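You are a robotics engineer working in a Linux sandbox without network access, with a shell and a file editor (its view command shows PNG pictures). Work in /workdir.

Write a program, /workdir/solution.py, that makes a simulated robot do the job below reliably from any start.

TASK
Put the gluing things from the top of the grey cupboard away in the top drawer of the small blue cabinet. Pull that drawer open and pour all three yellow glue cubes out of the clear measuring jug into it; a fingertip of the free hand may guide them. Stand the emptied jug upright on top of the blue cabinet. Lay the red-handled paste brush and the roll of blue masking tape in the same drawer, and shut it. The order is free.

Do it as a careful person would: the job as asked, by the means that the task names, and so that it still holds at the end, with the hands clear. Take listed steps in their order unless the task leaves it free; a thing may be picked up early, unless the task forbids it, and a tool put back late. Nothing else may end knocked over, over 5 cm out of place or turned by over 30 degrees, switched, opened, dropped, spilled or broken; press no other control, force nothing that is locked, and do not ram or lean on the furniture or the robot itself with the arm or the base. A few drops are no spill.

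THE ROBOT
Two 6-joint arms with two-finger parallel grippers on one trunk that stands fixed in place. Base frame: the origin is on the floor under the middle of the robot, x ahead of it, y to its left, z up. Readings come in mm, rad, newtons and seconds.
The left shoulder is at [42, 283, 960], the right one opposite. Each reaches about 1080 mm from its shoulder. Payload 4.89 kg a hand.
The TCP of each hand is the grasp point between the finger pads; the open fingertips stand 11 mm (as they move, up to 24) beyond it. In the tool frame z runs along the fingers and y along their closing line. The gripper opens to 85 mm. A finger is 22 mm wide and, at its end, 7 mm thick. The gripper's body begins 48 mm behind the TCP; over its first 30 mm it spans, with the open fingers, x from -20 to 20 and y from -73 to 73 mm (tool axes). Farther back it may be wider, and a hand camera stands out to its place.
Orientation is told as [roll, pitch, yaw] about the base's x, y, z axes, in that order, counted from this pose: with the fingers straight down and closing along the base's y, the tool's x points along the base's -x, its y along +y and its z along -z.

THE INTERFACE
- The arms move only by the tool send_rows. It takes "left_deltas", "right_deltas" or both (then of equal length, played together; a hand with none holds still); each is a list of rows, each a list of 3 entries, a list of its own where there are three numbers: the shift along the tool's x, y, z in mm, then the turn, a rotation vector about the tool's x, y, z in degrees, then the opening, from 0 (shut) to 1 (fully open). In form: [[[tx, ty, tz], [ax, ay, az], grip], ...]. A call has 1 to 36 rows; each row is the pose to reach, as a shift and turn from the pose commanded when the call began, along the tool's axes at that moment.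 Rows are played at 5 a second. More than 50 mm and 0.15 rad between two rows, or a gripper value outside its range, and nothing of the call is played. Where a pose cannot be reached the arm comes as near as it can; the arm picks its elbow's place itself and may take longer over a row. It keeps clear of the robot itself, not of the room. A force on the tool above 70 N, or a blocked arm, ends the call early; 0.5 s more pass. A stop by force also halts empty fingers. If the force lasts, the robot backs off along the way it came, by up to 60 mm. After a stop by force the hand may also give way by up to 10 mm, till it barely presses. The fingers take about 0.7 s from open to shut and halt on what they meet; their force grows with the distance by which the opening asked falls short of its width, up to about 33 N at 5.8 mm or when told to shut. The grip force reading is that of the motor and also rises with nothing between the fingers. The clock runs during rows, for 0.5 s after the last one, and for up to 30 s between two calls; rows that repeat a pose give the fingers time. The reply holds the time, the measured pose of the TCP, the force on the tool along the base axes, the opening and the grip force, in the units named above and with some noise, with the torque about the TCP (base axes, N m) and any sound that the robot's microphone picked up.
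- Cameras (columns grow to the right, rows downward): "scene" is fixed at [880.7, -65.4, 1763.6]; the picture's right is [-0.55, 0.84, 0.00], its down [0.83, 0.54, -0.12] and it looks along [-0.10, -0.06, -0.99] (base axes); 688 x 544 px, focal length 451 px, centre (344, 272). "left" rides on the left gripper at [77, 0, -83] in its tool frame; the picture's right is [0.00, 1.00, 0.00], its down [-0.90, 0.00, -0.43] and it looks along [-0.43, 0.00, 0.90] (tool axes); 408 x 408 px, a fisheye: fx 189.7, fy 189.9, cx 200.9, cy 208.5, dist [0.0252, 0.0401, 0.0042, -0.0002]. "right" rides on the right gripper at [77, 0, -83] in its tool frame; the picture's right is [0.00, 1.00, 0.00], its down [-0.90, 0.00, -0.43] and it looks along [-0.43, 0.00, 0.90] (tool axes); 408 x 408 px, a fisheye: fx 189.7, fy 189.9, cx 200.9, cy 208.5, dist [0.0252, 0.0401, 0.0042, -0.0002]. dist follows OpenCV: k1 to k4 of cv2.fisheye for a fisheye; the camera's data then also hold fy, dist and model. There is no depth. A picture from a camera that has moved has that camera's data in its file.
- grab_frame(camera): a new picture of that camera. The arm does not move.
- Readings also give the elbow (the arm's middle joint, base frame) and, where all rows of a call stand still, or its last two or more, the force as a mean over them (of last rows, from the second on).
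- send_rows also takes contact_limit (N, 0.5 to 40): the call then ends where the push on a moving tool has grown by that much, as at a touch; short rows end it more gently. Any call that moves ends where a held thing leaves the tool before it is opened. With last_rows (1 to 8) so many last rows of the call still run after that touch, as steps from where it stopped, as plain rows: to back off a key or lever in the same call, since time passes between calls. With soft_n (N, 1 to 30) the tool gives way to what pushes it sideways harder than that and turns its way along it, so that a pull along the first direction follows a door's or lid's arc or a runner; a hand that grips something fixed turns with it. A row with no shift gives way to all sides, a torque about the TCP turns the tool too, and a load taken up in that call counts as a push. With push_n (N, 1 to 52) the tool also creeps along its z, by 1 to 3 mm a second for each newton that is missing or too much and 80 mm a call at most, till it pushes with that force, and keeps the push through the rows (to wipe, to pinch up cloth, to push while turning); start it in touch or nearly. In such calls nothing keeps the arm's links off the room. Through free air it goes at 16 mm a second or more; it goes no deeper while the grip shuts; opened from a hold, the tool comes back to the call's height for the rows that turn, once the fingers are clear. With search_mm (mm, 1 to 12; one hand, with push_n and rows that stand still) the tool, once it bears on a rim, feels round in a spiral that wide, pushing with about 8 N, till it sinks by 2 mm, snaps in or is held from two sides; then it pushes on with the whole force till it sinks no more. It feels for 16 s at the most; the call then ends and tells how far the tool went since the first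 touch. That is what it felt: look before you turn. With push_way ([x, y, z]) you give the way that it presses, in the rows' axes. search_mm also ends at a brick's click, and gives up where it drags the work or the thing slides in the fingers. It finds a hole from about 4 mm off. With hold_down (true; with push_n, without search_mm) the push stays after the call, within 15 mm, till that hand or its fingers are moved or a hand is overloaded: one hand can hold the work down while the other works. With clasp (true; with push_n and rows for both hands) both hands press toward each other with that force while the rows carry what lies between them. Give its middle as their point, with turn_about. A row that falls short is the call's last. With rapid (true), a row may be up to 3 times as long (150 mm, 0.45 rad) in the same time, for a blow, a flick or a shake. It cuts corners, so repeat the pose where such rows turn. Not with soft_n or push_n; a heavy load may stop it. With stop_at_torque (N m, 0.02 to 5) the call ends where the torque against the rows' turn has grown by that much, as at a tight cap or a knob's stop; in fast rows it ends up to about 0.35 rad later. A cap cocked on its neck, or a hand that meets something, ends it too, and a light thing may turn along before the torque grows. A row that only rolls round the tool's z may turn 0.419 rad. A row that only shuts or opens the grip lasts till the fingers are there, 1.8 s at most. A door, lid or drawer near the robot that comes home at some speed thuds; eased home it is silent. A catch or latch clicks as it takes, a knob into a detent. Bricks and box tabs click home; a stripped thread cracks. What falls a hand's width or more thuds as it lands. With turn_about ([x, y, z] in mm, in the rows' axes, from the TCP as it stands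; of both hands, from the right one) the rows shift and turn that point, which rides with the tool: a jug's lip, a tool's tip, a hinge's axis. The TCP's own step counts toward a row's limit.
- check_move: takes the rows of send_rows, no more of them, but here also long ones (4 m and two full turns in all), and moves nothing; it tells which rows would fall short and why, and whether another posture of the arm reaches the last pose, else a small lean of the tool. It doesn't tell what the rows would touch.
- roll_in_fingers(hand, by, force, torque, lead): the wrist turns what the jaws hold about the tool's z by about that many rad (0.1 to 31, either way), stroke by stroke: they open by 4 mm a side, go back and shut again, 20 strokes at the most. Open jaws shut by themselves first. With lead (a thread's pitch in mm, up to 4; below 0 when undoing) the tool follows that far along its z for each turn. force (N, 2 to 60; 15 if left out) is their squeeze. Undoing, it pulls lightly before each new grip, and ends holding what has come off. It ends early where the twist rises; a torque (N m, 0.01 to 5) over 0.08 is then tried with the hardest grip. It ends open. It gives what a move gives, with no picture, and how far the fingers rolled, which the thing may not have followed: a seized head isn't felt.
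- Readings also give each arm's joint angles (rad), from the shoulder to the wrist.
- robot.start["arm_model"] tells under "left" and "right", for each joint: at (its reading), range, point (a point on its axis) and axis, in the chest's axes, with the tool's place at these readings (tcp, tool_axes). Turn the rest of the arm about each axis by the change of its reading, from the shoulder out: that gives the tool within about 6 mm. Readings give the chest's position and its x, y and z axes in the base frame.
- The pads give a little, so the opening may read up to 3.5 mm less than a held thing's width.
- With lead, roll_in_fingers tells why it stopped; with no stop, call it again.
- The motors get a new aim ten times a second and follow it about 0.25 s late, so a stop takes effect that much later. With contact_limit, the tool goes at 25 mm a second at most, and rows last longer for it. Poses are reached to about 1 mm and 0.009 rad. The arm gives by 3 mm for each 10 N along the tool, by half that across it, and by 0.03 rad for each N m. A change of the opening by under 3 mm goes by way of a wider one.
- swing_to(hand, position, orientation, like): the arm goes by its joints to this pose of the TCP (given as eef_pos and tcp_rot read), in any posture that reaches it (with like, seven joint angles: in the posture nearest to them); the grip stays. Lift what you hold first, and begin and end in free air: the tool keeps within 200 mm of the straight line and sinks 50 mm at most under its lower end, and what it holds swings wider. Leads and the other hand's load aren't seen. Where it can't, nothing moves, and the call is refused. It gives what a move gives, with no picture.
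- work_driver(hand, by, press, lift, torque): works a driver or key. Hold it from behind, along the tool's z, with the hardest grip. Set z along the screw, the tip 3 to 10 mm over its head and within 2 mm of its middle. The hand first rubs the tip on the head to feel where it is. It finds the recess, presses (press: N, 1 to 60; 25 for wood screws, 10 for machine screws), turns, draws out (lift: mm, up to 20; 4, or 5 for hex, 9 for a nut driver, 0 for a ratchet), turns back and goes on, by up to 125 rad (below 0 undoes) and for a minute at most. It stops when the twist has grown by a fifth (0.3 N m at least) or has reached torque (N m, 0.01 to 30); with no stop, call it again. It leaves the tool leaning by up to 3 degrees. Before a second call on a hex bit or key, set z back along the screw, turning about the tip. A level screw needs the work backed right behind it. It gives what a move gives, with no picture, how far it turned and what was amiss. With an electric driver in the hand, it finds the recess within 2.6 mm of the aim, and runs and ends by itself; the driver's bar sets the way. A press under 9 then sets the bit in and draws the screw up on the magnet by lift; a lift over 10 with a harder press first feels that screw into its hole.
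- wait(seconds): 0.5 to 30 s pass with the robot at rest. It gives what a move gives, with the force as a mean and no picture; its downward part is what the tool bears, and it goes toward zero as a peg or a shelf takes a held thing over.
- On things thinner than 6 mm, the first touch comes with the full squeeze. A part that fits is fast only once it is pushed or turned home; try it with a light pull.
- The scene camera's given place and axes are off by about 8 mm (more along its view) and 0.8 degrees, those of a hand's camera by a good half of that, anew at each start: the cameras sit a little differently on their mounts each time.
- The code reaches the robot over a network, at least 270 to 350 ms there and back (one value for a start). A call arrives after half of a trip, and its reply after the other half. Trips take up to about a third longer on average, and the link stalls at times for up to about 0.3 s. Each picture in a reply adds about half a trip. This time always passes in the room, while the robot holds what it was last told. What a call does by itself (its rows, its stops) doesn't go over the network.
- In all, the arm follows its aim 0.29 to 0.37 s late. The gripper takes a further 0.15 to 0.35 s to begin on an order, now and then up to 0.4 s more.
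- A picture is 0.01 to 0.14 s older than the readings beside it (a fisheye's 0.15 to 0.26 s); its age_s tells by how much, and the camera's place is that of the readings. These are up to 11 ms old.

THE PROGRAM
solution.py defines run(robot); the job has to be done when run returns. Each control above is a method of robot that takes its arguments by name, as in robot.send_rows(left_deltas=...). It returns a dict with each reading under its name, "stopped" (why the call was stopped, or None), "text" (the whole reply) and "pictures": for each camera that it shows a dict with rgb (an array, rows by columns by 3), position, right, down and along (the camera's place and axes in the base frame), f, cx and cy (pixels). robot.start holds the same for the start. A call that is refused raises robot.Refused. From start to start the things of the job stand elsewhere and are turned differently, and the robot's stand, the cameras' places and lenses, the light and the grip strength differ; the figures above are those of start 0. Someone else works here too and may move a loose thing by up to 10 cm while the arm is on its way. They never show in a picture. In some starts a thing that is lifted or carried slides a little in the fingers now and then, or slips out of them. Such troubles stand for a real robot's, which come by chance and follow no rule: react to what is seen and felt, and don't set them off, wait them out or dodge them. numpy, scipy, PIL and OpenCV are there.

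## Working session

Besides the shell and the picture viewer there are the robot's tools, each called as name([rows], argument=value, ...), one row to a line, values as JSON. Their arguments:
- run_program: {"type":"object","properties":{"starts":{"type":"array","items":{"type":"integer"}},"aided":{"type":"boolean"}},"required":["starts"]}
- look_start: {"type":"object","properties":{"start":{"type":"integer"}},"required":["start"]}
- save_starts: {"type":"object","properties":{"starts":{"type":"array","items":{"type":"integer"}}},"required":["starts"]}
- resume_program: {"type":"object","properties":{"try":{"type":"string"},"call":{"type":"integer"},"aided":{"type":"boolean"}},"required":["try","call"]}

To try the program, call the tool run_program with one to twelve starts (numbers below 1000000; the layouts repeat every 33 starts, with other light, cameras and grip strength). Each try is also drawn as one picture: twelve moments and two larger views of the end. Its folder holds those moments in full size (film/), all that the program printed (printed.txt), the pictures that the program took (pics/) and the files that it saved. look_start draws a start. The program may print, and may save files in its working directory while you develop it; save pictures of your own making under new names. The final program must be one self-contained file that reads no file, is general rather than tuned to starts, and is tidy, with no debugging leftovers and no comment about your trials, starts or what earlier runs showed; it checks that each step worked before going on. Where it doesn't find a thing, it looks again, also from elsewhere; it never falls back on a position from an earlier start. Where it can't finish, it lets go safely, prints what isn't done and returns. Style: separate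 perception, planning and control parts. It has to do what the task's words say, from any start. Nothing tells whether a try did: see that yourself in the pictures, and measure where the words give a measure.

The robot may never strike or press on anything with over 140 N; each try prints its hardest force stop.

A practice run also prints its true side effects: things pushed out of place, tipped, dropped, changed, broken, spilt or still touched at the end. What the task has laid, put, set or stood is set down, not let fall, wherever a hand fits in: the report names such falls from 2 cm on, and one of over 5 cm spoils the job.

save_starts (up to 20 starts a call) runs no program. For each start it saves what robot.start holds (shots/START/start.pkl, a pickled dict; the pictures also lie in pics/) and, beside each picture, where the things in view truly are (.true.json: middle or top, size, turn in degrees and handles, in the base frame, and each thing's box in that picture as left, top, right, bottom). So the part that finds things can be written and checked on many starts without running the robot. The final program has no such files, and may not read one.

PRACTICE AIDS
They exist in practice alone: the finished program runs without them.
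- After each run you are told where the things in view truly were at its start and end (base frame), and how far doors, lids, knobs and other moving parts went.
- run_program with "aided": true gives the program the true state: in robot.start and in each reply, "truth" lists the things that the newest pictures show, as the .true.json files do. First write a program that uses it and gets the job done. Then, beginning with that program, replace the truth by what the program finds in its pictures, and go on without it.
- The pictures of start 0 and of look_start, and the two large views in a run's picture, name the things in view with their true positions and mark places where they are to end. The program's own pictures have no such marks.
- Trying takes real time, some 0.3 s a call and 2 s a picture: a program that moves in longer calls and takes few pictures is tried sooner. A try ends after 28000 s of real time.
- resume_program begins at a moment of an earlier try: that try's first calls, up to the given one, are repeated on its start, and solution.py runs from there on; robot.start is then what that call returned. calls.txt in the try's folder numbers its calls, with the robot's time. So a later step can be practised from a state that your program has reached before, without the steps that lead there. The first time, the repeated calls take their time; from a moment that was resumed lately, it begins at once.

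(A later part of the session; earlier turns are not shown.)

```bash
cd /workdir; sed -n 1,340p src/c_planning.py
```

```text
# ======================================================================
# Planning
# ======================================================================

STANDOFF = 110.0        # from where a grasp is approached
LIFT = 45.0             # how high a thing is carried over its support
HOVER = 18.0            # where the feeling descent onto a support begins
TRANSIT_MARGIN = 22.0
CLOSE_MARGIN = 1.5
TRIED_GRIPS = 24
RELAY_COST = 3.0        # of setting a thing down once more on its way
FULL_TILT = 135 * DEG
WRISTS = (1, -1)        # the two postures of a wrist: the sign of its middle joint
CAMERA_IN_TOOL = (77.0, 0.0, -83.0)
JOINT_WEIGHTS = np.array([1.0, 1.0, 0.7, 0.4, 0.4, 0.2])


def other_hand(hand):
    return HANDS[1 - HANDS.index(hand)]


class Arm:
    """Kinematics of one arm. The left one is worked out as the mirror image of the right."""
    JOINTS = [0, 1, 3, 4, 5, 6]

    def __init__(self, hand, model, chest):
        self.hand = hand
        self.mirror = np.array([1.0, 1.0 if hand == "right" else -1.0, 1.0])
        points, axes = np.array(model["point"])[self.JOINTS], np.array(model["axis"])[self.JOINTS]
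        self.base = points[0] + chest
        self.limits = np.array(model["range"])[self.JOINTS].T
        self.upper, self.fore = (np.linalg.norm(np.cross(points[k + 1] - points[k], axes[1])) for k in (1, 2))
        self.shoulder_offset, self.elbow_offset, _, self.wrist_offset = np.abs((points[1:5] - points[0]) @ axes[1])
        self.wrist_length = abs((points[5] - points[4]) @ axes[4])
        self.tool_length = abs((np.array(model["tcp"]) - points[4]) @ axes[5])

    @staticmethod
    def _plane(azimuth):
        cos, sin = np.cos(azimuth), np.sin(azimuth)
        return np.stack([cos, sin, 0 * cos], -1), np.stack([-sin, cos, 0 * cos], -1), np.array([0.0, 0.0, 1.0])

    def _chain(self, joints):
        """Elbow and wrist in the arm's plane, the plane's normal, and the wrist's axes (base frame)."""
        ahead, side, up = self._plane(joints[..., 0])
        shoulder, elbow, bend, swivel, roll = (joints[..., k, None] for k in range(1, 6))
        elbow_at = self.upper * (np.sin(shoulder) * ahead + np.cos(shoulder) * up)
        wrist_at = elbow_at + self.fore * (np.sin(shoulder + elbow) * ahead + np.cos(shoulder + elbow) * up)
        pitch = shoulder + elbow - bend
        stem = np.cos(pitch) * ahead - np.sin(pitch) * up
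        z = np.cos(swivel) * side - np.sin(swivel) * (np.sin(pitch) * ahead + np.cos(pitch) * up)
        x = -np.cos(roll) * stem - np.sin(roll) * np.cross(z, stem)
        return [vector * self.mirror for vector in (elbow_at, wrist_at, side, stem, x, z)]

    def poses(self, joints):
        _, wrist, side, stem, x, z = self._chain(joints)
        poses = np.tile(np.eye(4), joints.shape[:-1] + (1, 1))
        tcp = self.base + wrist + self.wrist_offset * side + self.wrist_length * stem + self.tool_length * z
        poses[..., :3, :] = np.stack([x, np.cross(z, x), z, tcp], -1)
        return poses

    def solve(self, poses, wrist):
        """Joint angles, elbow up, for these tool poses; and how strained each is (inf: out of reach)."""
        x, z = poses[..., :3, 0] * self.mirror, poses[..., :3, 2] * self.mirror
        centre = (place_of(poses) - self.base) * self.mirror - self.tool_length * z
        radius = np.maximum(np.hypot(centre[..., 0], centre[..., 1]), self.wrist_offset)
        azimuth = np.arctan2(centre[..., 1], centre[..., 0]) - np.arcsin(self.wrist_offset / radius)
        ahead, side, up = self._plane(azimuth)
        swivel = wrist * np.arccos(np.clip(dot(z, side), -1, 1))
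        pitch = np.arctan2(-wrist * dot(z, ahead), -wrist * z[..., 2])
        stem = np.cos(pitch)[..., None] * ahead - np.sin(pitch)[..., None] * up
        out, high = dot(centre - self.wrist_length * stem, ahead), (centre - self.wrist_length * stem)[..., 2]
        elbow = np.arccos(np.clip((out ** 2 + high ** 2 - self.upper ** 2 - self.fore ** 2)
                                  / (2 * self.upper * self.fore), -1, 1))
        shoulder = np.arctan2(out, high) - np.arctan2(self.fore * np.sin(elbow), self.upper + self.fore * np.cos(elbow))
        middle = self.limits[:, 3].mean()
        bend = middle + wrapped(shoulder + elbow - pitch - middle)
        roll = np.arctan2(-dot(x, np.cross(z, stem)), -dot(x, stem))
        joints = np.stack([azimuth, shoulder, elbow, bend, swivel, roll], -1)
        slack = np.minimum.reduce([(elbow - 0.2) / 0.45, (np.abs(np.sin(swivel)) - 0.3) / 0.35,
                                   (self.room(joints) - 0.05) / 0.3, (radius - 215) / 150])
        return joints, np.where(slack > 0, np.clip(1 - slack, 0, 1), np.inf)

    def room(self, joints):
        """The least angle left to a joint's limit."""
        return np.minimum(joints - self.limits[0], self.limits[1] - joints).min(-1)

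    def spheres(self, joints):
        """Rows of (x, y, z, radius) round the upper arm, the forearm and the wrist."""
        elbow, wrist, side, stem, _, z = (vector[..., None, :] for vector in self._chain(joints))

        def row(a, b, count, radius):
            centres = self.base + a + np.linspace(0, 1, count)[:, None] * (b - a)
            return np.concatenate([centres, np.full(centres.shape[:-1] + (1,), radius)], -1)

        shoulder, inner, outer = self.shoulder_offset * side, self.elbow_offset * side, self.wrist_offset * side
        hub = wrist + outer + self.wrist_length * stem
        upper = [row(0 * side - (0, 0, 90), 0 * side, 2, 75), row(shoulder, elbow + shoulder, 6, 66)]
        fore = [row(elbow + inner, wrist + inner, 7, 62)]
        hand_side = [row(wrist + 0.5 * outer, wrist + outer - 20 * stem, 2, 52),
                     row(hub - 50 * stem, hub - 20 * z, 2, 52), row(hub + 30 * z, hub + 80 * z, 2, 50)]
        return [np.concatenate(part, -2) for part in (upper, fore, hand_side)]

    @property
    def parked(self):
        """Joint angles with the arm drawn in and turned aside."""
        return np.array([-1.0, -0.3, 1.9, 1.6, math.pi / 2, -1.0])


def balls(centres, radius):
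    centres = np.asarray(centres, float).reshape(-1, 3)
    return np.column_stack([centres, np.full(len(centres), radius)])


def moved_balls(poses, spheres):
    centres = transform(poses, spheres[:, :3])
    return np.concatenate([centres, np.broadcast_to(spheres[:, 3:], centres.shape[:-1] + (1,))], -1)


def hand_spheres(width):
    """Spheres round the gripper and its camera, in the tool frame."""
    tip, half = fingertip(width), width / 2
    parts = [balls(grid([0], [-18, 18], [-68]), 26), balls(grid([0], [0], [-105, -135]), 46),
             balls((85, 0, -95), 31), balls((55, 0, -120), 22)]
    for side in (-1, 1):
        knuckle, elbow = np.array([0, side * (half + 17), tip - 50]), np.array([0, side * (46 + half / 5), tip - 92])
        parts += [balls(grid([-7.5, 7.5], [side * (half + 3.5)], [tip - 3.5, tip - 16]), 3.5),
                  balls((0, side * (half + 9), tip - 32), 11), balls(knuckle, 16),
                  balls((knuckle + elbow) / 2, 18), balls(elbow, 21)]
    return np.concatenate(parts)


HAND_HULL = np.concatenate([balls((0, 0, -5), 52), balls((0, 0, -70), 76), balls((80, 0, -100), 36)])


@dataclass
class Shape:
    """A loose thing as spheres (for carrying), as a rough hull, and as boxes (as an obstacle)."""
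    spheres: np.ndarray
    hull: np.ndarray
    boxes: list


SHAPES = {
    "jug": Shape(
        np.concatenate([balls(circle(41, 10, 12), 10), balls(circle(51, 135, 16), 10), balls((69, 0, 138), 7),
                        balls(circle(33, 32, 8), 20), balls(circle(39, 112, 8), 20), balls((0, 0, 56), 54),
                        balls((0, 0, 86), 57), balls(grid([STRAP_X], [0], [42, 70, 130]), 12)]),
        balls((0, 0, 75), 96),
        [((-60, -60, 0), (JUG_LIP, 60, JUG_HEIGHT)), ((-101, -12, 0), (-60, 12, JUG_HEIGHT))]),
    "tape": Shape(
        balls(circle(45.5, 11, 20), 11), balls((0, 0, 12), 58),
        [((-x, -y, 0), (x, y, TAPE_HEIGHT)) for x, y in ((56, 22), (43, 43), (22, 56))]),
    "brush": Shape(
        np.concatenate([balls([(x, side * max(0.0, np.interp(x, (-60, -35, 10), (7, 3, 17.5))), 8)
                               for x in span(-102, 102, 15) for side in (-1, 1)], 8)]),
        balls(grid([-70, 0, 70], [0], [8]), 48),
        [((-110, -15, 0), (-10, 15, BRUSH_HEIGHT)), ((-10, -26, 0), (BRUSH_END, 26, BRUSH_HEIGHT))]),
}

TRUNK_BOXES = [((-105, -565, 740), (185, 565, 800)), ((-75, -75, 0), (75, 75, 800)),
               ((-100, -35, 800), (-30, 35, 2000))]


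@dataclass
class Layout:
    """What is known of the room."""
    cabinet: np.ndarray
    opening: float = 0.0
    things: dict = field(default_factory=dict)
    cubes: list = field(default_factory=list)
    clutter: list = field(default_factory=list)

    @property
    def cupboard_top(self):
        return Area(self.cabinet, CUPBOARD_X, CUPBOARD_Y, CUPBOARD_TOP)

    @property
    def cabinet_top(self):
        return Area(self.cabinet, (CABINET_FRONT, -CABINET_FRONT), (-CABINET_WIDTH / 2, CABINET_WIDTH / 2), CABINET_TOP)

    @property
    def drawer_floor(self):
        front = CABINET_FRONT - self.opening + PANEL_THICKNESS
        return Area(self.cabinet, (front, front + DRAWER_LENGTH), (-DRAWER_HALF_WIDTH, DRAWER_HALF_WIDTH), DRAWER_FLOOR)

    def furniture(self):
        """Boxes (frame, low corner, high corner) of all that is fixed."""
        half, (back, left), (front, right) = CABINET_WIDTH / 2, *np.array([CUPBOARD_X, CUPBOARD_Y]).T[::-1]
        middle = (left + right) / 2
        boxes = [((CABINET_FRONT, -half, 0), (-CABINET_FRONT, half, CABINET_TOP)),
                 ((BAR_X - 8, -65, 0), (CABINET_FRONT, 65, PANEL_BOTTOM - 35)),
                 ((front, right, 0), (back, left, CUPBOARD_TOP)),
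                 ((front - 45, middle - 65, 450), (front, middle + 65, CUPBOARD_TOP - 20)),
                 ((front, right - 400, 0), (back, right, CUPBOARD_TOP)),
                 ((WALL_X, -3000, 0), (WALL_X + 500, 3000, 3000))]
        return [(self.cabinet, *box) for box in boxes] + [(np.eye(4), *box) for box in TRUNK_BOXES] + self.clutter

    def drawer(self):
        front, half = CABINET_FRONT - self.opening, DRAWER_HALF_WIDTH
        boxes = [((front, -PANEL_HALF_WIDTH, PANEL_BOTTOM), (front + PANEL_THICKNESS, PANEL_HALF_WIDTH, PANEL_TOP)),
                 ((BAR_X - self.opening - 6, -62, BAR_Z - 6), (front, 62, BAR_Z + 6)),
                 ((front, -half, PANEL_BOTTOM - 30), (CABINET_FRONT, half, DRAWER_FLOOR)),
                 ((front, half, PANEL_BOTTOM), (CABINET_FRONT, half + 8, DRAWER_RIM)),
                 ((front, -half - 8, PANEL_BOTTOM), (CABINET_FRONT, -half, DRAWER_RIM))]
        return [(self.cabinet, *box) for box in boxes]

    def loose(self, without=()):
        return self.cubes + [(pose, *box) for name, pose in self.things.items() if name not in without
                             for box in SHAPES[name].boxes]

    def obstacles(self, without=(), contents=True):
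        """All boxes, but those of the things named and, if so asked, of the drawer's contents."""
        loose = [box for box in self.loose(without) if contents or box[0][2, 3] > DRAWER_RIM]
        return self.furniture() + self.drawer() + loose


def box_clearance(spheres, boxes):
    """The least gap between spheres (n, m, 4) and boxes, for each of the n."""
    spheres = spheres.astype(np.float32)
    least, last = np.full(spheres.shape[:-1], 1e4, np.float32), None
    for frame, low, high in boxes:
        if frame is not last:
            offsets = (spheres[..., :3] - place_of(frame).astype(np.float32)).reshape(-1, 3)
            local, last = (frame[:3, :3].T.astype(np.float32) @ offsets.T).reshape(3, *least.shape), frame
        x, y, z = (np.maximum(float(a) - values, values - float(b)) for values, a, b in zip(local, low, high))
        outside = np.sqrt(np.maximum(x, 0) ** 2 + np.maximum(y, 0) ** 2 + np.maximum(z, 0) ** 2)
        least = np.minimum(least, outside + np.minimum(np.maximum(np.maximum(x, y), z), 0))
    return (least - spheres[..., 3]).min(-1)


def sphere_clearance(a, b):
    distances = np.linalg.norm(a[..., :, None, :3] - b[..., None, :, :3], axis=-1)
    return (distances - a[..., :, None, 3] - b[..., None, :, 3]).min((-1, -2))


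class Space:
    """Where one arm may go, with its fingers at some opening and maybe a thing in them."""

    def __init__(self, arm, boxes, other_arm, width, grip=None):
        self.arm, self.boxes, self.other_arm = arm, boxes, other_arm
        self.body, self.hull = hand_spheres(width), HAND_HULL
        if grip:
            shape = SHAPES[grip.grasps.name]
            self.body = np.concatenate([self.body, moved_balls(inverse(grip.hold), shape.spheres)])
            self.hull = np.concatenate([self.hull, moved_balls(inverse(grip.hold), shape.hull)])

    def clearance(self, joints):
        poses = self.arm.poses(joints)
        upper, fore, wrist = self.arm.spheres(joints)
        hull = moved_balls(poses, self.hull)
        outer = np.concatenate([wrist, hull], -2)
        room = box_clearance(np.concatenate([fore, wrist, moved_balls(poses, self.body)], -2), self.boxes)
        return np.minimum.reduce([room, sphere_clearance(upper, outer), sphere_clearance(fore, hull) + 25,
                                  sphere_clearance(np.concatenate([upper, fore, outer], -2), self.other_arm) - 20])

    def strain(self, poses, wrist, margin=CLOSE_MARGIN):
        """Strain at each pose; inf where it is out of reach or in collision."""
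        joints, strain = self.arm.solve(poses, wrist)
        reached = np.flatnonzero(np.isfinite(strain))
        for part in np.array_split(reached, 1 + len(reached) // 400) if len(reached) else ():
            strain[part[self.clearance(joints[part]) < margin]] = np.inf
        return strain

    def follows(self, poses, wrist, margin=CLOSE_MARGIN):
        """Whether the tool can run through these poses in one sweep."""
        joints, strain = self.arm.solve(poses, wrist)
        return bool(np.isfinite(strain).all() and np.abs(np.diff(joints, axis=0)).max(initial=0) < 0.6
                    and (self.clearance(joints) >= margin).all())

    def crosses(self, joints):
        """Whether a path keeps well clear of things, but for its ends, which may be near them."""
        room, gained = self.clearance(joints), 2.0 * np.arange(len(joints))
        return bool((room + 1 >= np.minimum(np.minimum(room[0] + gained, room[-1] + gained[::-1]), TRANSIT_MARGIN)).all())

    def route(self, start, goal):
        """Joint angles, close together, that lead from start to goal through free air; or None."""
        nodes = np.concatenate([[start, goal], self._stopovers(start, goal)])
        keep = (self.clearance(nodes) > TRANSIT_MARGIN) & (self.arm.room(nodes) > 0.1) & (nodes[:, 2] > 0.4)
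        keep[:2] = True
        nodes = nodes[keep]
        costs = np.linalg.norm((nodes[:, None] - nodes) * JOINT_WEIGHTS, axis=-1) + 0.1
        passed = set()
        for _ in range(300):
            total, before = dijkstra(costs, indices=0, return_predecessors=True)
            if not np.isfinite(total[1]):
                return None
            chain = [1]
            while chain[0] != 0:
                chain.insert(0, before[chain[0]])
            legs = {(a, b): joint_line(nodes[a], nodes[b]) for a, b in zip(chain, chain[1:])}
            for (a, b), leg in legs.items():
                if (a, b) not in passed and not self.crosses(np.concatenate([[nodes[a]], leg])):
                    costs[a, b] = costs[b, a] = np.inf
                    break
                passed.add((a, b))
            else:
                return np.concatenate([[start], *legs.values()])
        return None

    @staticmethod
    def _stopovers(start, goal):
        """Postures between two others, with the hand raised or drawn in."""
        mix, shoulder, elbow = grid([0, 0.5, 1], [0, -0.2, -0.45, -0.8], [0, -0.3, 0.3]).T
        nodes = start + mix[:, None] * (goal - start)
        nodes[:, 1:4] += np.column_stack([shoulder, elbow, shoulder + elbow])
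        generator = np.random.default_rng(0)
        scattered = start + generator.random((60, 6)) * (goal - start) + generator.normal(0, 0.3, (60, 6))
        scattered[:, 1:3] = generator.uniform((-0.3, 1.2), (0.5, 2.1), (60, 2))
        return np.concatenate([nodes, scattered])

    def carry(self, start, goal, wrist):
        """Poses that bring a held thing from start to goal, turning it about the vertical only; or None."""
        short = yaw_of(goal @ inverse(start))
        top = max(start[2, 3], goal[2, 3])
        inward = unit(np.append((self.arm.base - place_of(start + goal) / 2)[:2], 0))
        for rise, drawn_in, yaw in itertools.product((0, 50, 120), (0, 120, -120, 240),
                                                     (short, short - math.copysign(2 * math.pi, short))):
            a, b = (np.array([*place_of(pose)[:2], top + rise]) for pose in (start, goal))
            corners = np.array([a, (a + b) / 2 + drawn_in * inward, b])
            length = np.linalg.norm(np.diff(corners, axis=0), axis=1).sum()
            parts = np.linspace(0, 1, 2 + int(max(length / 28, abs(yaw) / 0.09)))
            across = turn("z", parts * yaw) @ start
            across[:, :3, 3] = np.column_stack([np.interp(parts, (0, 0.5, 1), axis) for axis in corners.T])
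            up, down = straight(start, across[0], 22), straight(across[-1], goal, 22)
            path = np.concatenate([up, across[1:], down])
            if self.follows(path, wrist) and self.crosses(self.arm.solve(across, wrist)[0]):
                return path
        return None


def joint_line(a, b):
    """Joint angles from a (left out) to b, in steps that suit one row each."""
    change = np.abs(b - a)
    count = max(1, math.ceil(change @ (1.0, 1.0, 0.7, 0.3, 0.3, 0.1) / 0.05), math.ceil(change.sum() / 0.2))
    return a + np.arange(1, count + 1)[:, None] / count * (b - a)


@dataclass
class Grasps:
```

```bash
cd /workdir; sed -n 341,680p src/c_planning.py
```

```text
    """Ways to hold a thing: tool poses in its frame with their costs, and the openings that go with them."""
    name: str
    holds: np.ndarray
    costs: np.ndarray
    approach_width: float
    width: float
    release_width: float
    width_tolerance: float
    landing_force: float
    from_above: bool = True

    def leaving(self, tool):
        """The way of the opened hand off the thing."""
        way = span(0, STANDOFF + 20, 18)
        return shift(0, 0, way) @ tool if self.from_above else shift(0, 0, -4) @ tool @ shift(0, 0, -0.8 * way)


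def straight_back(tool):
    """The way of an empty hand back along its fingers."""
    return tool @ shift(0, 0, span(-15, -STANDOFF, 22))


def pinches(anchors, tip_height, width, leans, skews):
    """Pinches from above at anchor poses (closing along y), with the fingertips at this height; and their costs."""
    index, flip, lean, skew = grid(range(len(anchors)), (0, math.pi), np.array(leans) * DEG, np.array(skews) * DEG).T
    anchors = anchors[index.astype(int)]
    attitude = turn("z", flip) @ turn("y", lean) @ turn("x", skew) @ FINGERS_DOWN
    corners = grid([-PAD_HALF_WIDTH, PAD_HALF_WIDTH], [-width / 2 - 7, width / 2 + 7], [fingertip(width)])
    tcp_height = tip_height - transform(attitude, corners)[..., 2].min(-1)
    back = (tcp_height - anchors[:, 2, 3]) / -attitude[:, 2, 2]
    return anchors @ attitude @ shift(0, 0, -back), np.abs(lean) / (30 * DEG) + np.abs(skew) / (12 * DEG)


def strap_pinches():
    """Pinches across the jug's handle from its side, rolled to make up for the jug's sag; and their costs."""
    side, pitch, roll = grid((1, -1), np.array([3, 12, 22]) * DEG, (0, math.pi)).T
    holds = (shift(STRAP_X, 0, 104) @ turn("y", -2 * DEG) @ turn("z", side * math.pi / 2)
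             @ turn("y", pitch - math.pi / 2) @ FINGERS_DOWN @ turn("z", roll) @ shift(0, 0, -10))
    return holds, pitch / (30 * DEG)


LEANS = (0, 12, -12, 24, -24, 35, -35, 45, -45, 52, -52)
TAPE_TURNS = turn("z", np.arange(0, 360, 18) * DEG)
TAPE_WALL = Grasps("tape", *pinches(shift([0], (TAPE_RADIUS + TAPE_HOLE_RADIUS) / 2, 13), 3, 18, LEANS, (0, 10, -10)),
                   approach_width=48, width=18, release_width=32, width_tolerance=8, landing_force=6)
BRUSH_FERRULE = Grasps("brush", *pinches(shift([34], 0, 10), 3, 50, LEANS, (0, 5, -5)),
                       approach_width=78, width=50, release_width=62, width_tolerance=8, landing_force=6)
JUG_STRAP = Grasps("jug", *strap_pinches(), approach_width=28, width=STRAP_THICKNESS, release_width=28,
                   width_tolerance=5, landing_force=3, from_above=False)
JUG_RIM = Grasps("jug", *pinches(turn("z", np.array([0, 25, -25, 180, 155, 205]) * DEG) @ shift(0, 58, 132),
                                 114, 3, (0, 15, -15, 30, -30), [0]),
                 approach_width=36, width=4, release_width=26, width_tolerance=3, landing_force=3)
FOR_RELAY = {"tape": TAPE_WALL, "brush": BRUSH_FERRULE, "jug": JUG_RIM}


@dataclass
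class Goals:
    """Poses at which a thing may be set down, with their costs; crowded ones may lie on other things."""
    poses: np.ndarray
    costs: np.ndarray
    crowded: bool = False

    @property
    def hover(self):
        """The height at which the feeling descent begins."""
        return HOVER + CUBE_SIDE * self.crowded


@dataclass
class Grip:
    """One hand's way of holding a thing: the posture of its wrist and the tool's pose in the thing's frame."""
    hand: str
    wrist: int
    grasps: Grasps
    hold: np.ndarray


@dataclass
class Transfer:
    """A grip, the pose of the thing for which it is meant, and what the whole way to the goal costs."""
    grip: Grip
    thing: np.ndarray
    cost: float


@dataclass
class Stroke:
    """How one hand slides the drawer: its poses on the bar, and the opening reached."""
    hand: str
    wrist: int
    poses: np.ndarray
    opening: float


POUR_TILTS = np.array([0, 30, 60, 80, 95, 108, 150]) * DEG
POUR_LIP_HEIGHTS = DRAWER_FLOOR + np.array([284, 259, 199, 139, 79, 40, 40])


def pouring_poses(spots, tilts):
    """Poses of the jug at these tilts; a spot lies under its lip and points the way it pours."""
    heights = np.interp(tilts, POUR_TILTS, POUR_LIP_HEIGHTS) - DRAWER_FLOOR
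    return spots @ shift(0, 0, heights) @ turn("y", tilts) @ shift(-JUG_LIP, 0, -JUG_HEIGHT)


def pouring_tilts(final):
    return np.concatenate([span(0, 90 * DEG, 4.5 * DEG)[:-1], span(90 * DEG, final, 1.5 * DEG)])


class Planner:
    """Chooses hands, grasps, goals and paths for the layout and the arms' present postures."""

    def __init__(self, arms, layout, joints):
        self.arms, self.layout, self.joints = arms, layout, joints

    def space(self, hand, width, boxes, grip=None, other_parked=False):
        other = self.arms[other_hand(hand)]
        joints = other.parked if other_parked else self.joints(other.hand)
        spheres = np.concatenate([*other.spheres(joints), moved_balls(other.poses(joints), HAND_HULL)])
        return Space(self.arms[hand], boxes, spheres, width, grip)

    def _travel(self, hand, poses, wrist):
        return np.abs(self.arms[hand].solve(poses, wrist)[0] - self.joints(hand)) @ JOINT_WEIGHTS

    def view(self, target, eye, wide):
        """Hand and joint angles for a picture of target from about eye; its rows are to run along wide."""
        offsets = (0, 60, -60, 130, -130, 220, -220, 330, -330)
        *offsets, roll = grid(offsets, offsets, (0, 70), np.arange(0, 360, 20) * DEG).T
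        eyes = eye + np.column_stack(offsets)
        sight = unit(target - eyes)
        poses = (shift(*eyes.T) @ turn("z", np.arctan2(sight[:, 1], sight[:, 0]))
                 @ turn("y", np.arccos(sight[:, 2])) @ turn("z", roll) @ turn("y", 6 * DEG)
                 @ shift(*-np.array(CAMERA_IN_TOOL)))
        flaws = np.linalg.norm(offsets, axis=0) / 70 + 4 * (1 - np.abs(poses[:, :3, 1] @ wide))
        options = []
        for hand, wrist in itertools.product(HANDS, WRISTS):
            joints, strain = self.arms[hand].solve(poses, wrist)
            costs = flaws + strain + 0.4 * self._travel(hand, poses, wrist)
            order = np.argsort(costs)[:min(300, np.isfinite(costs).sum())]
            space = self.space(hand, FULL_OPENING, self.layout.obstacles(), other_parked=True)
            free = order[np.isfinite(space.strain(poses[order], wrist, TRANSIT_MARGIN + 10))]
            options += [(costs[k], hand, joints[k]) for k in free[:1]]
        if not options:
            raise Setback("there is no place to look from")
        return min(options, key=lambda option: option[0])[1:]

    def bar_poses(self, openings, steepest, skew, flip):
        """Tool poses on the drawer's bar; the hand stands up as the drawer comes out."""
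        pitch = np.interp(openings, (30, 240), (55 * DEG, steepest))
        return (self.layout.cabinet @ shift(BAR_X - openings, 0, BAR_Z) @ turn("y", pitch - math.pi / 2)
                @ turn("x", skew) @ turn("z", flip) @ FINGERS_DOWN @ shift(0, 0, -12))

    def stroke(self, targets):
        """The best way to slide the drawer to the first of these openings that can be reached."""
        boxes = self.layout.furniture() + [box for box in self.layout.loose() if box[0][2, 3] > DRAWER_RIM]
        for target in targets:
            options = []
            for hand, wrist, steepest, skew, flip in itertools.product(
                    HANDS, WRISTS, (55, 68, 80, 90), (0, 15, -15, 30, -30), (90, -90)):
                poses = self.bar_poses(span(self.layout.opening, target, 12), steepest * DEG, skew * DEG, flip * DEG)
                strain = self.arms[hand].solve(poses, wrist)[1].max()
                cost = (strain + (steepest - 55) ** 2 / 600 + abs(skew) / 30
                        + 0.1 * self._travel(hand, poses[0], wrist))
                options.append((cost, Stroke(hand, wrist, poses, target)))
            for cost, stroke in sorted(options, key=lambda option: option[0]):
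                if not np.isfinite(cost):
                    break
                first, last = stroke.poses[[0, -1]]
                whole = np.concatenate([first @ shift(0, 0, span(-STANDOFF, 0, 25)), stroke.poses,
                                        last @ shift(0, 0, span(0, -STANDOFF, 25))])
                if self.space(stroke.hand, 30, boxes, other_parked=True).follows(whole, stroke.wrist, 4):
                    return stroke
        raise Setback("the drawer's handle cannot be reached")

    def _pick_strain(self, hand, wrist, grasps, tools):
        """Strain of coming to each of these tool poses and lifting from it."""
        space = self.space(hand, grasps.approach_width, self.layout.obstacles([grasps.name]), other_parked=True)
        stages = ((tools, CLOSE_MARGIN), (tools @ shift(0, 0, -STANDOFF), 15),
                  (tools @ shift(0, 0, -30), CLOSE_MARGIN), (shift(0, 0, LIFT) @ tools, CLOSE_MARGIN))
        strain = np.max([space.arm.solve(poses, wrist)[1] for poses, _ in stages], axis=0)
        for poses, margin in stages:
            usable = np.isfinite(strain)
            strain[usable] = np.maximum(strain[usable], space.strain(poses[usable], wrist, margin))
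        return strain

    def approaches(self, grip, thing):
        """Whether the hand can run in straight to take the thing at this pose."""
        space = self.space(grip.hand, grip.grasps.approach_width, self.layout.obstacles([grip.grasps.name]),
                           other_parked=True)
        return space.follows(thing @ grip.hold @ shift(0, 0, span(-STANDOFF, 0, 22)), grip.wrist)

    def _picks(self, grasps, things):
        """For each grip that can take the thing at one of these poses: (cost, grip, best pose), cheapest first."""
        options, tools = [], (things @ grasps.holds[:, None]).reshape(-1, 4, 4)
        for hand, wrist in itertools.product(HANDS, WRISTS):
            costs = 2 * self._pick_strain(hand, wrist, grasps, tools) + 0.05 * self._travel(hand, tools, wrist)
            for hold, row in zip(grasps.holds, costs.reshape(-1, len(things)) + grasps.costs[:, None]):
                if np.isfinite(row.min()):
                    options.append((row.min(), Grip(hand, wrist, grasps, hold), things[np.argmin(row)]))
        return sorted(options, key=lambda option: option[0])

    def placement(self, grip, start, goals, other_parked=False):
        """The cheapest goal to which the thing can be carried from start, as (cost, goal, path); or None."""
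        grasps, tools = grip.grasps, goals.poses @ grip.hold
        costs = (goals.costs + 2 * self.arms[grip.hand].solve(tools, grip.wrist)[1]
                 + 0.1 * np.abs(yaw_of(tools @ inverse(start))))
        order = np.argsort(costs)[:min(1500, np.isfinite(costs).sum())]
        boxes = self.layout.obstacles([grasps.name], contents=not goals.crowded)
        order = order[box_clearance(moved_balls(tools[order], hand_spheres(grasps.release_width)), boxes)
                      >= CLOSE_MARGIN][:100]
        empty = self.space(grip.hand, grasps.release_width, boxes, other_parked=other_parked)
        loaded = self.space(grip.hand, grasps.width, self.layout.obstacles([grasps.name]), grip, other_parked)
        for k in order[np.isfinite(empty.strain(tools[order], grip.wrist))][:4]:
            if empty.follows(grasps.leaving(tools[k]), grip.wrist):
                path = loaded.carry(start, shift(0, 0, goals.hover) @ tools[k], grip.wrist)
                if path is not None:
                    return costs[k], goals.poses[k], path
        return None

    def pouring(self, grip, start, other_parked=False):
        """The best spot to pour at, as (cost, spot, path from start to the upright pose there); or None."""
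        spots, costs = self._pouring_spots()
        space = self.space(grip.hand, STRAP_THICKNESS, self.layout.obstacles(["jug"]), grip, other_parked)
        key_poses = pouring_poses(spots[:, None], np.array([0, 80 * DEG, 108 * DEG, FULL_TILT])) @ grip.hold
        costs = costs + 2 * space.arm.solve(key_poses, grip.wrist)[1].max(-1)
        order = np.argsort(costs)[:np.isfinite(costs).sum()]
        for column in (3, 2, 0):
            order = order[np.isfinite(space.strain(key_poses[order, column], grip.wrist, 10))]
        for k in order[:6]:
            poses = pouring_poses(spots[k], pouring_tilts(FULL_TILT)) @ grip.hold
            if space.follows(poses, grip.wrist, 8):
                path = space.carry(start, poses[0], grip.wrist)
                if path is not None:
                    return costs[k], spots[k], path
        return None

    def _pouring_spots(self):
        """Spots with room for the cubes to run out, best those that gather them at one end."""
        floor = self.layout.drawer_floor
        low, high = np.array([floor.xs[0], floor.ys[0]]), np.array([CABINET_FRONT, floor.ys[1]])
        x, y, yaw = grid(span(low[0] + 55, high[0] - 55, 20), span(low[1] + 55, high[1] - 55, 22),
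                         np.arange(0, 360, 15) * DEG).T
        lips, ways = np.column_stack([x, y]), np.column_stack([np.cos(yaw), np.sin(yaw)]) + 1e-9
        run = np.maximum((low - lips) / ways, (high - lips) / ways).min(-1)
        rests = np.clip(lips + 100 * ways, low + 20, high - 20)
        costs = np.maximum(125 - run, 0) / 25 + 1.5 - np.abs(rests[:, 0] - (low[0] + high[0]) / 2) / 90
        costs += 0.4 - np.abs(rests[:, 1]) / 200
        return (self.layout.cabinet @ level(x, y, DRAWER_FLOOR, yaw))[run > 95], costs[run > 95]

    def _delivery_cost(self, grip, thing, goals, pour):
        """What it costs to bring the thing from this pose to a goal, pouring on the way if asked."""
        start, cost = shift(0, 0, LIFT) @ thing @ grip.hold, 0.0
        if pour:
            pouring = self.pouring(grip, start, True)
            if pouring is None:
                return math.inf
            cost, start = pouring[0], pouring[2][-1]
        placement = self.placement(grip, start, goals, True)
        return cost + placement[0] if placement else math.inf

    def transfer(self, grasps, goals, pour=False):
        """The best way to take a thing and bring it to one of the goals; or None."""
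        thing, best = self.layout.things[grasps.name], Transfer(None, None, math.inf)
        things = thing @ TAPE_TURNS if grasps is TAPE_WALL else thing[None]
        for cost, grip, pose in self._picks(grasps, things)[:TRIED_GRIPS] if len(goals.poses) else ():
            if cost + goals.costs.min() > best.cost - 0.3:
                break
            if self.approaches(grip, pose):
                cost += self._delivery_cost(grip, pose, goals, pour)
                if cost < best.cost:
                    best = Transfer(grip, pose, cost)
        return best if best.grip else None

    def relay_goals(self, grasps, goals, pour=False):
        """Free places on the cupboard from which the thing can be brought to the goals."""
        area = self.layout.cupboard_top
        area.ys = (area.ys[1] - 480, area.ys[1])
        poses, room = self._places(grasps.name, area, 80, 45, range(0, 360, 15), self.layout.obstacles([grasps.name]))
        ends = transform(inverse(area.frame) @ poses, SHAPES[grasps.name].spheres[:, :3] * (grasps.name == "brush"))
        poses = poses[(room > 28) & (ends[..., 0].min(-1) > area.xs[0] + 20) & (ends[..., 1].max(-1) < area.ys[1] - 20)]
        costs = np.full(len(poses), np.inf)
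        for k in np.argsort(grasps.costs, kind="stable")[:TRIED_GRIPS] if len(goals.poses) else ():
            for hand, wrist in itertools.product(HANDS, WRISTS):
                if grasps.costs[k] + goals.costs.min() > costs.min() - 0.3:
                    continue
                picks = grasps.costs[k] + 2 * self._pick_strain(hand, wrist, grasps, poses @ grasps.holds[k])
                if picks.min() < costs.min():
                    grip = Grip(hand, wrist, grasps, grasps.holds[k])
                    costs = np.minimum(costs, picks + self._delivery_cost(grip, poses[np.argmin(picks)], goals, pour))
        return Goals(poses[np.isfinite(costs)], costs[np.isfinite(costs)])

    def _places(self, name, area, margin, step, yaws, boxes):
        """Poses of a thing on an area, and the room round it at each, the area itself left aside."""
        x, y, yaw = grid(span(area.xs[0] + margin, area.xs[1] - margin, step),
                         span(area.ys[0] + margin, area.ys[1] - margin, step), np.array(yaws) * DEG).T
        poses = area.frame @ level(x, y, area.z, yaw)
        standing = [box for box in boxes if box[0][2, 3] + box[2][2] > area.z + 1]
        return poses, box_clearance(moved_balls(poses, SHAPES[name].spheres), standing)

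    def cabinet_goals(self):
        """Where the jug may stand on the cabinet: best in the middle."""
        area = self.layout.cabinet_top
        poses, room = self._places("jug", area, 76, 25, range(0, 360, 12), self.layout.obstacles(["jug"]))
        costs = np.linalg.norm(place_of(inverse(area.frame) @ poses)[:, :2], axis=1) / 90
        return Goals(poses[room > 15], costs[room > 15])

    def drawer_goals(self, name, crowded=False):
        """Where a thing may lie in the open part of the drawer; the brush is to leave room for the tape."""
        area = self.layout.drawer_floor
        area.xs = (area.xs[0], CABINET_FRONT)
        yaws = [0] if name == "tape" else [side + yaw for side in (0, 180) for yaw in range(-42, 43, 6)]
        poses, room = self._places(name, area, TAPE_RADIUS + 5, 8, yaws, self.layout.obstacles([name]))
        walls = self._places(name, area, TAPE_RADIUS + 5, 8, yaws, self.layout.obstacles([name], contents=False))[1]
        usable = (walls if crowded else room) > 4
        poses, costs = poses[usable], np.maximum(14 - room[usable], 0) / 10
        if name == "tape":
            return Goals((poses[:, None] @ TAPE_TURNS).reshape(-1, 4, 4), np.repeat(costs, len(TAPE_TURNS)), crowded)
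        rolls, room = self._places("tape", area, TAPE_RADIUS + 8, 9, [0], self.layout.obstacles(["tape", name]))
        if (room > 6).any() and len(poses):
            rolls = balls(transform(inverse(poses), place_of(rolls[room > 6])), TAPE_RADIUS)
            left = box_clearance(rolls[:, None], [(np.eye(4), *box) for box in SHAPES[name].boxes])
            costs += np.clip(14 - left.reshape(len(poses), -1).max(-1), 0, 20) / 8
        return Goals(poses, costs, crowded)

    def delivery(self, grasps, choices, pour=False, may_relay=True):
        """The next transfer toward the first choice of goals that can be reached, and that transfer's own goals."""
        for goals in choices:
            direct = self.transfer(grasps, goals, pour)
            if may_relay and (direct is None or direct.cost > RELAY_COST + 2):
                stations = self.relay_goals(grasps, goals, pour)
                relay = self.transfer(FOR_RELAY[grasps.name], stations)
                if relay and (direct is None or relay.cost + RELAY_COST < direct.cost):
                    return relay, stations
            if direct:
                return direct, goals
        raise Setback(f"no way to move the {grasps.name} was found")
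```

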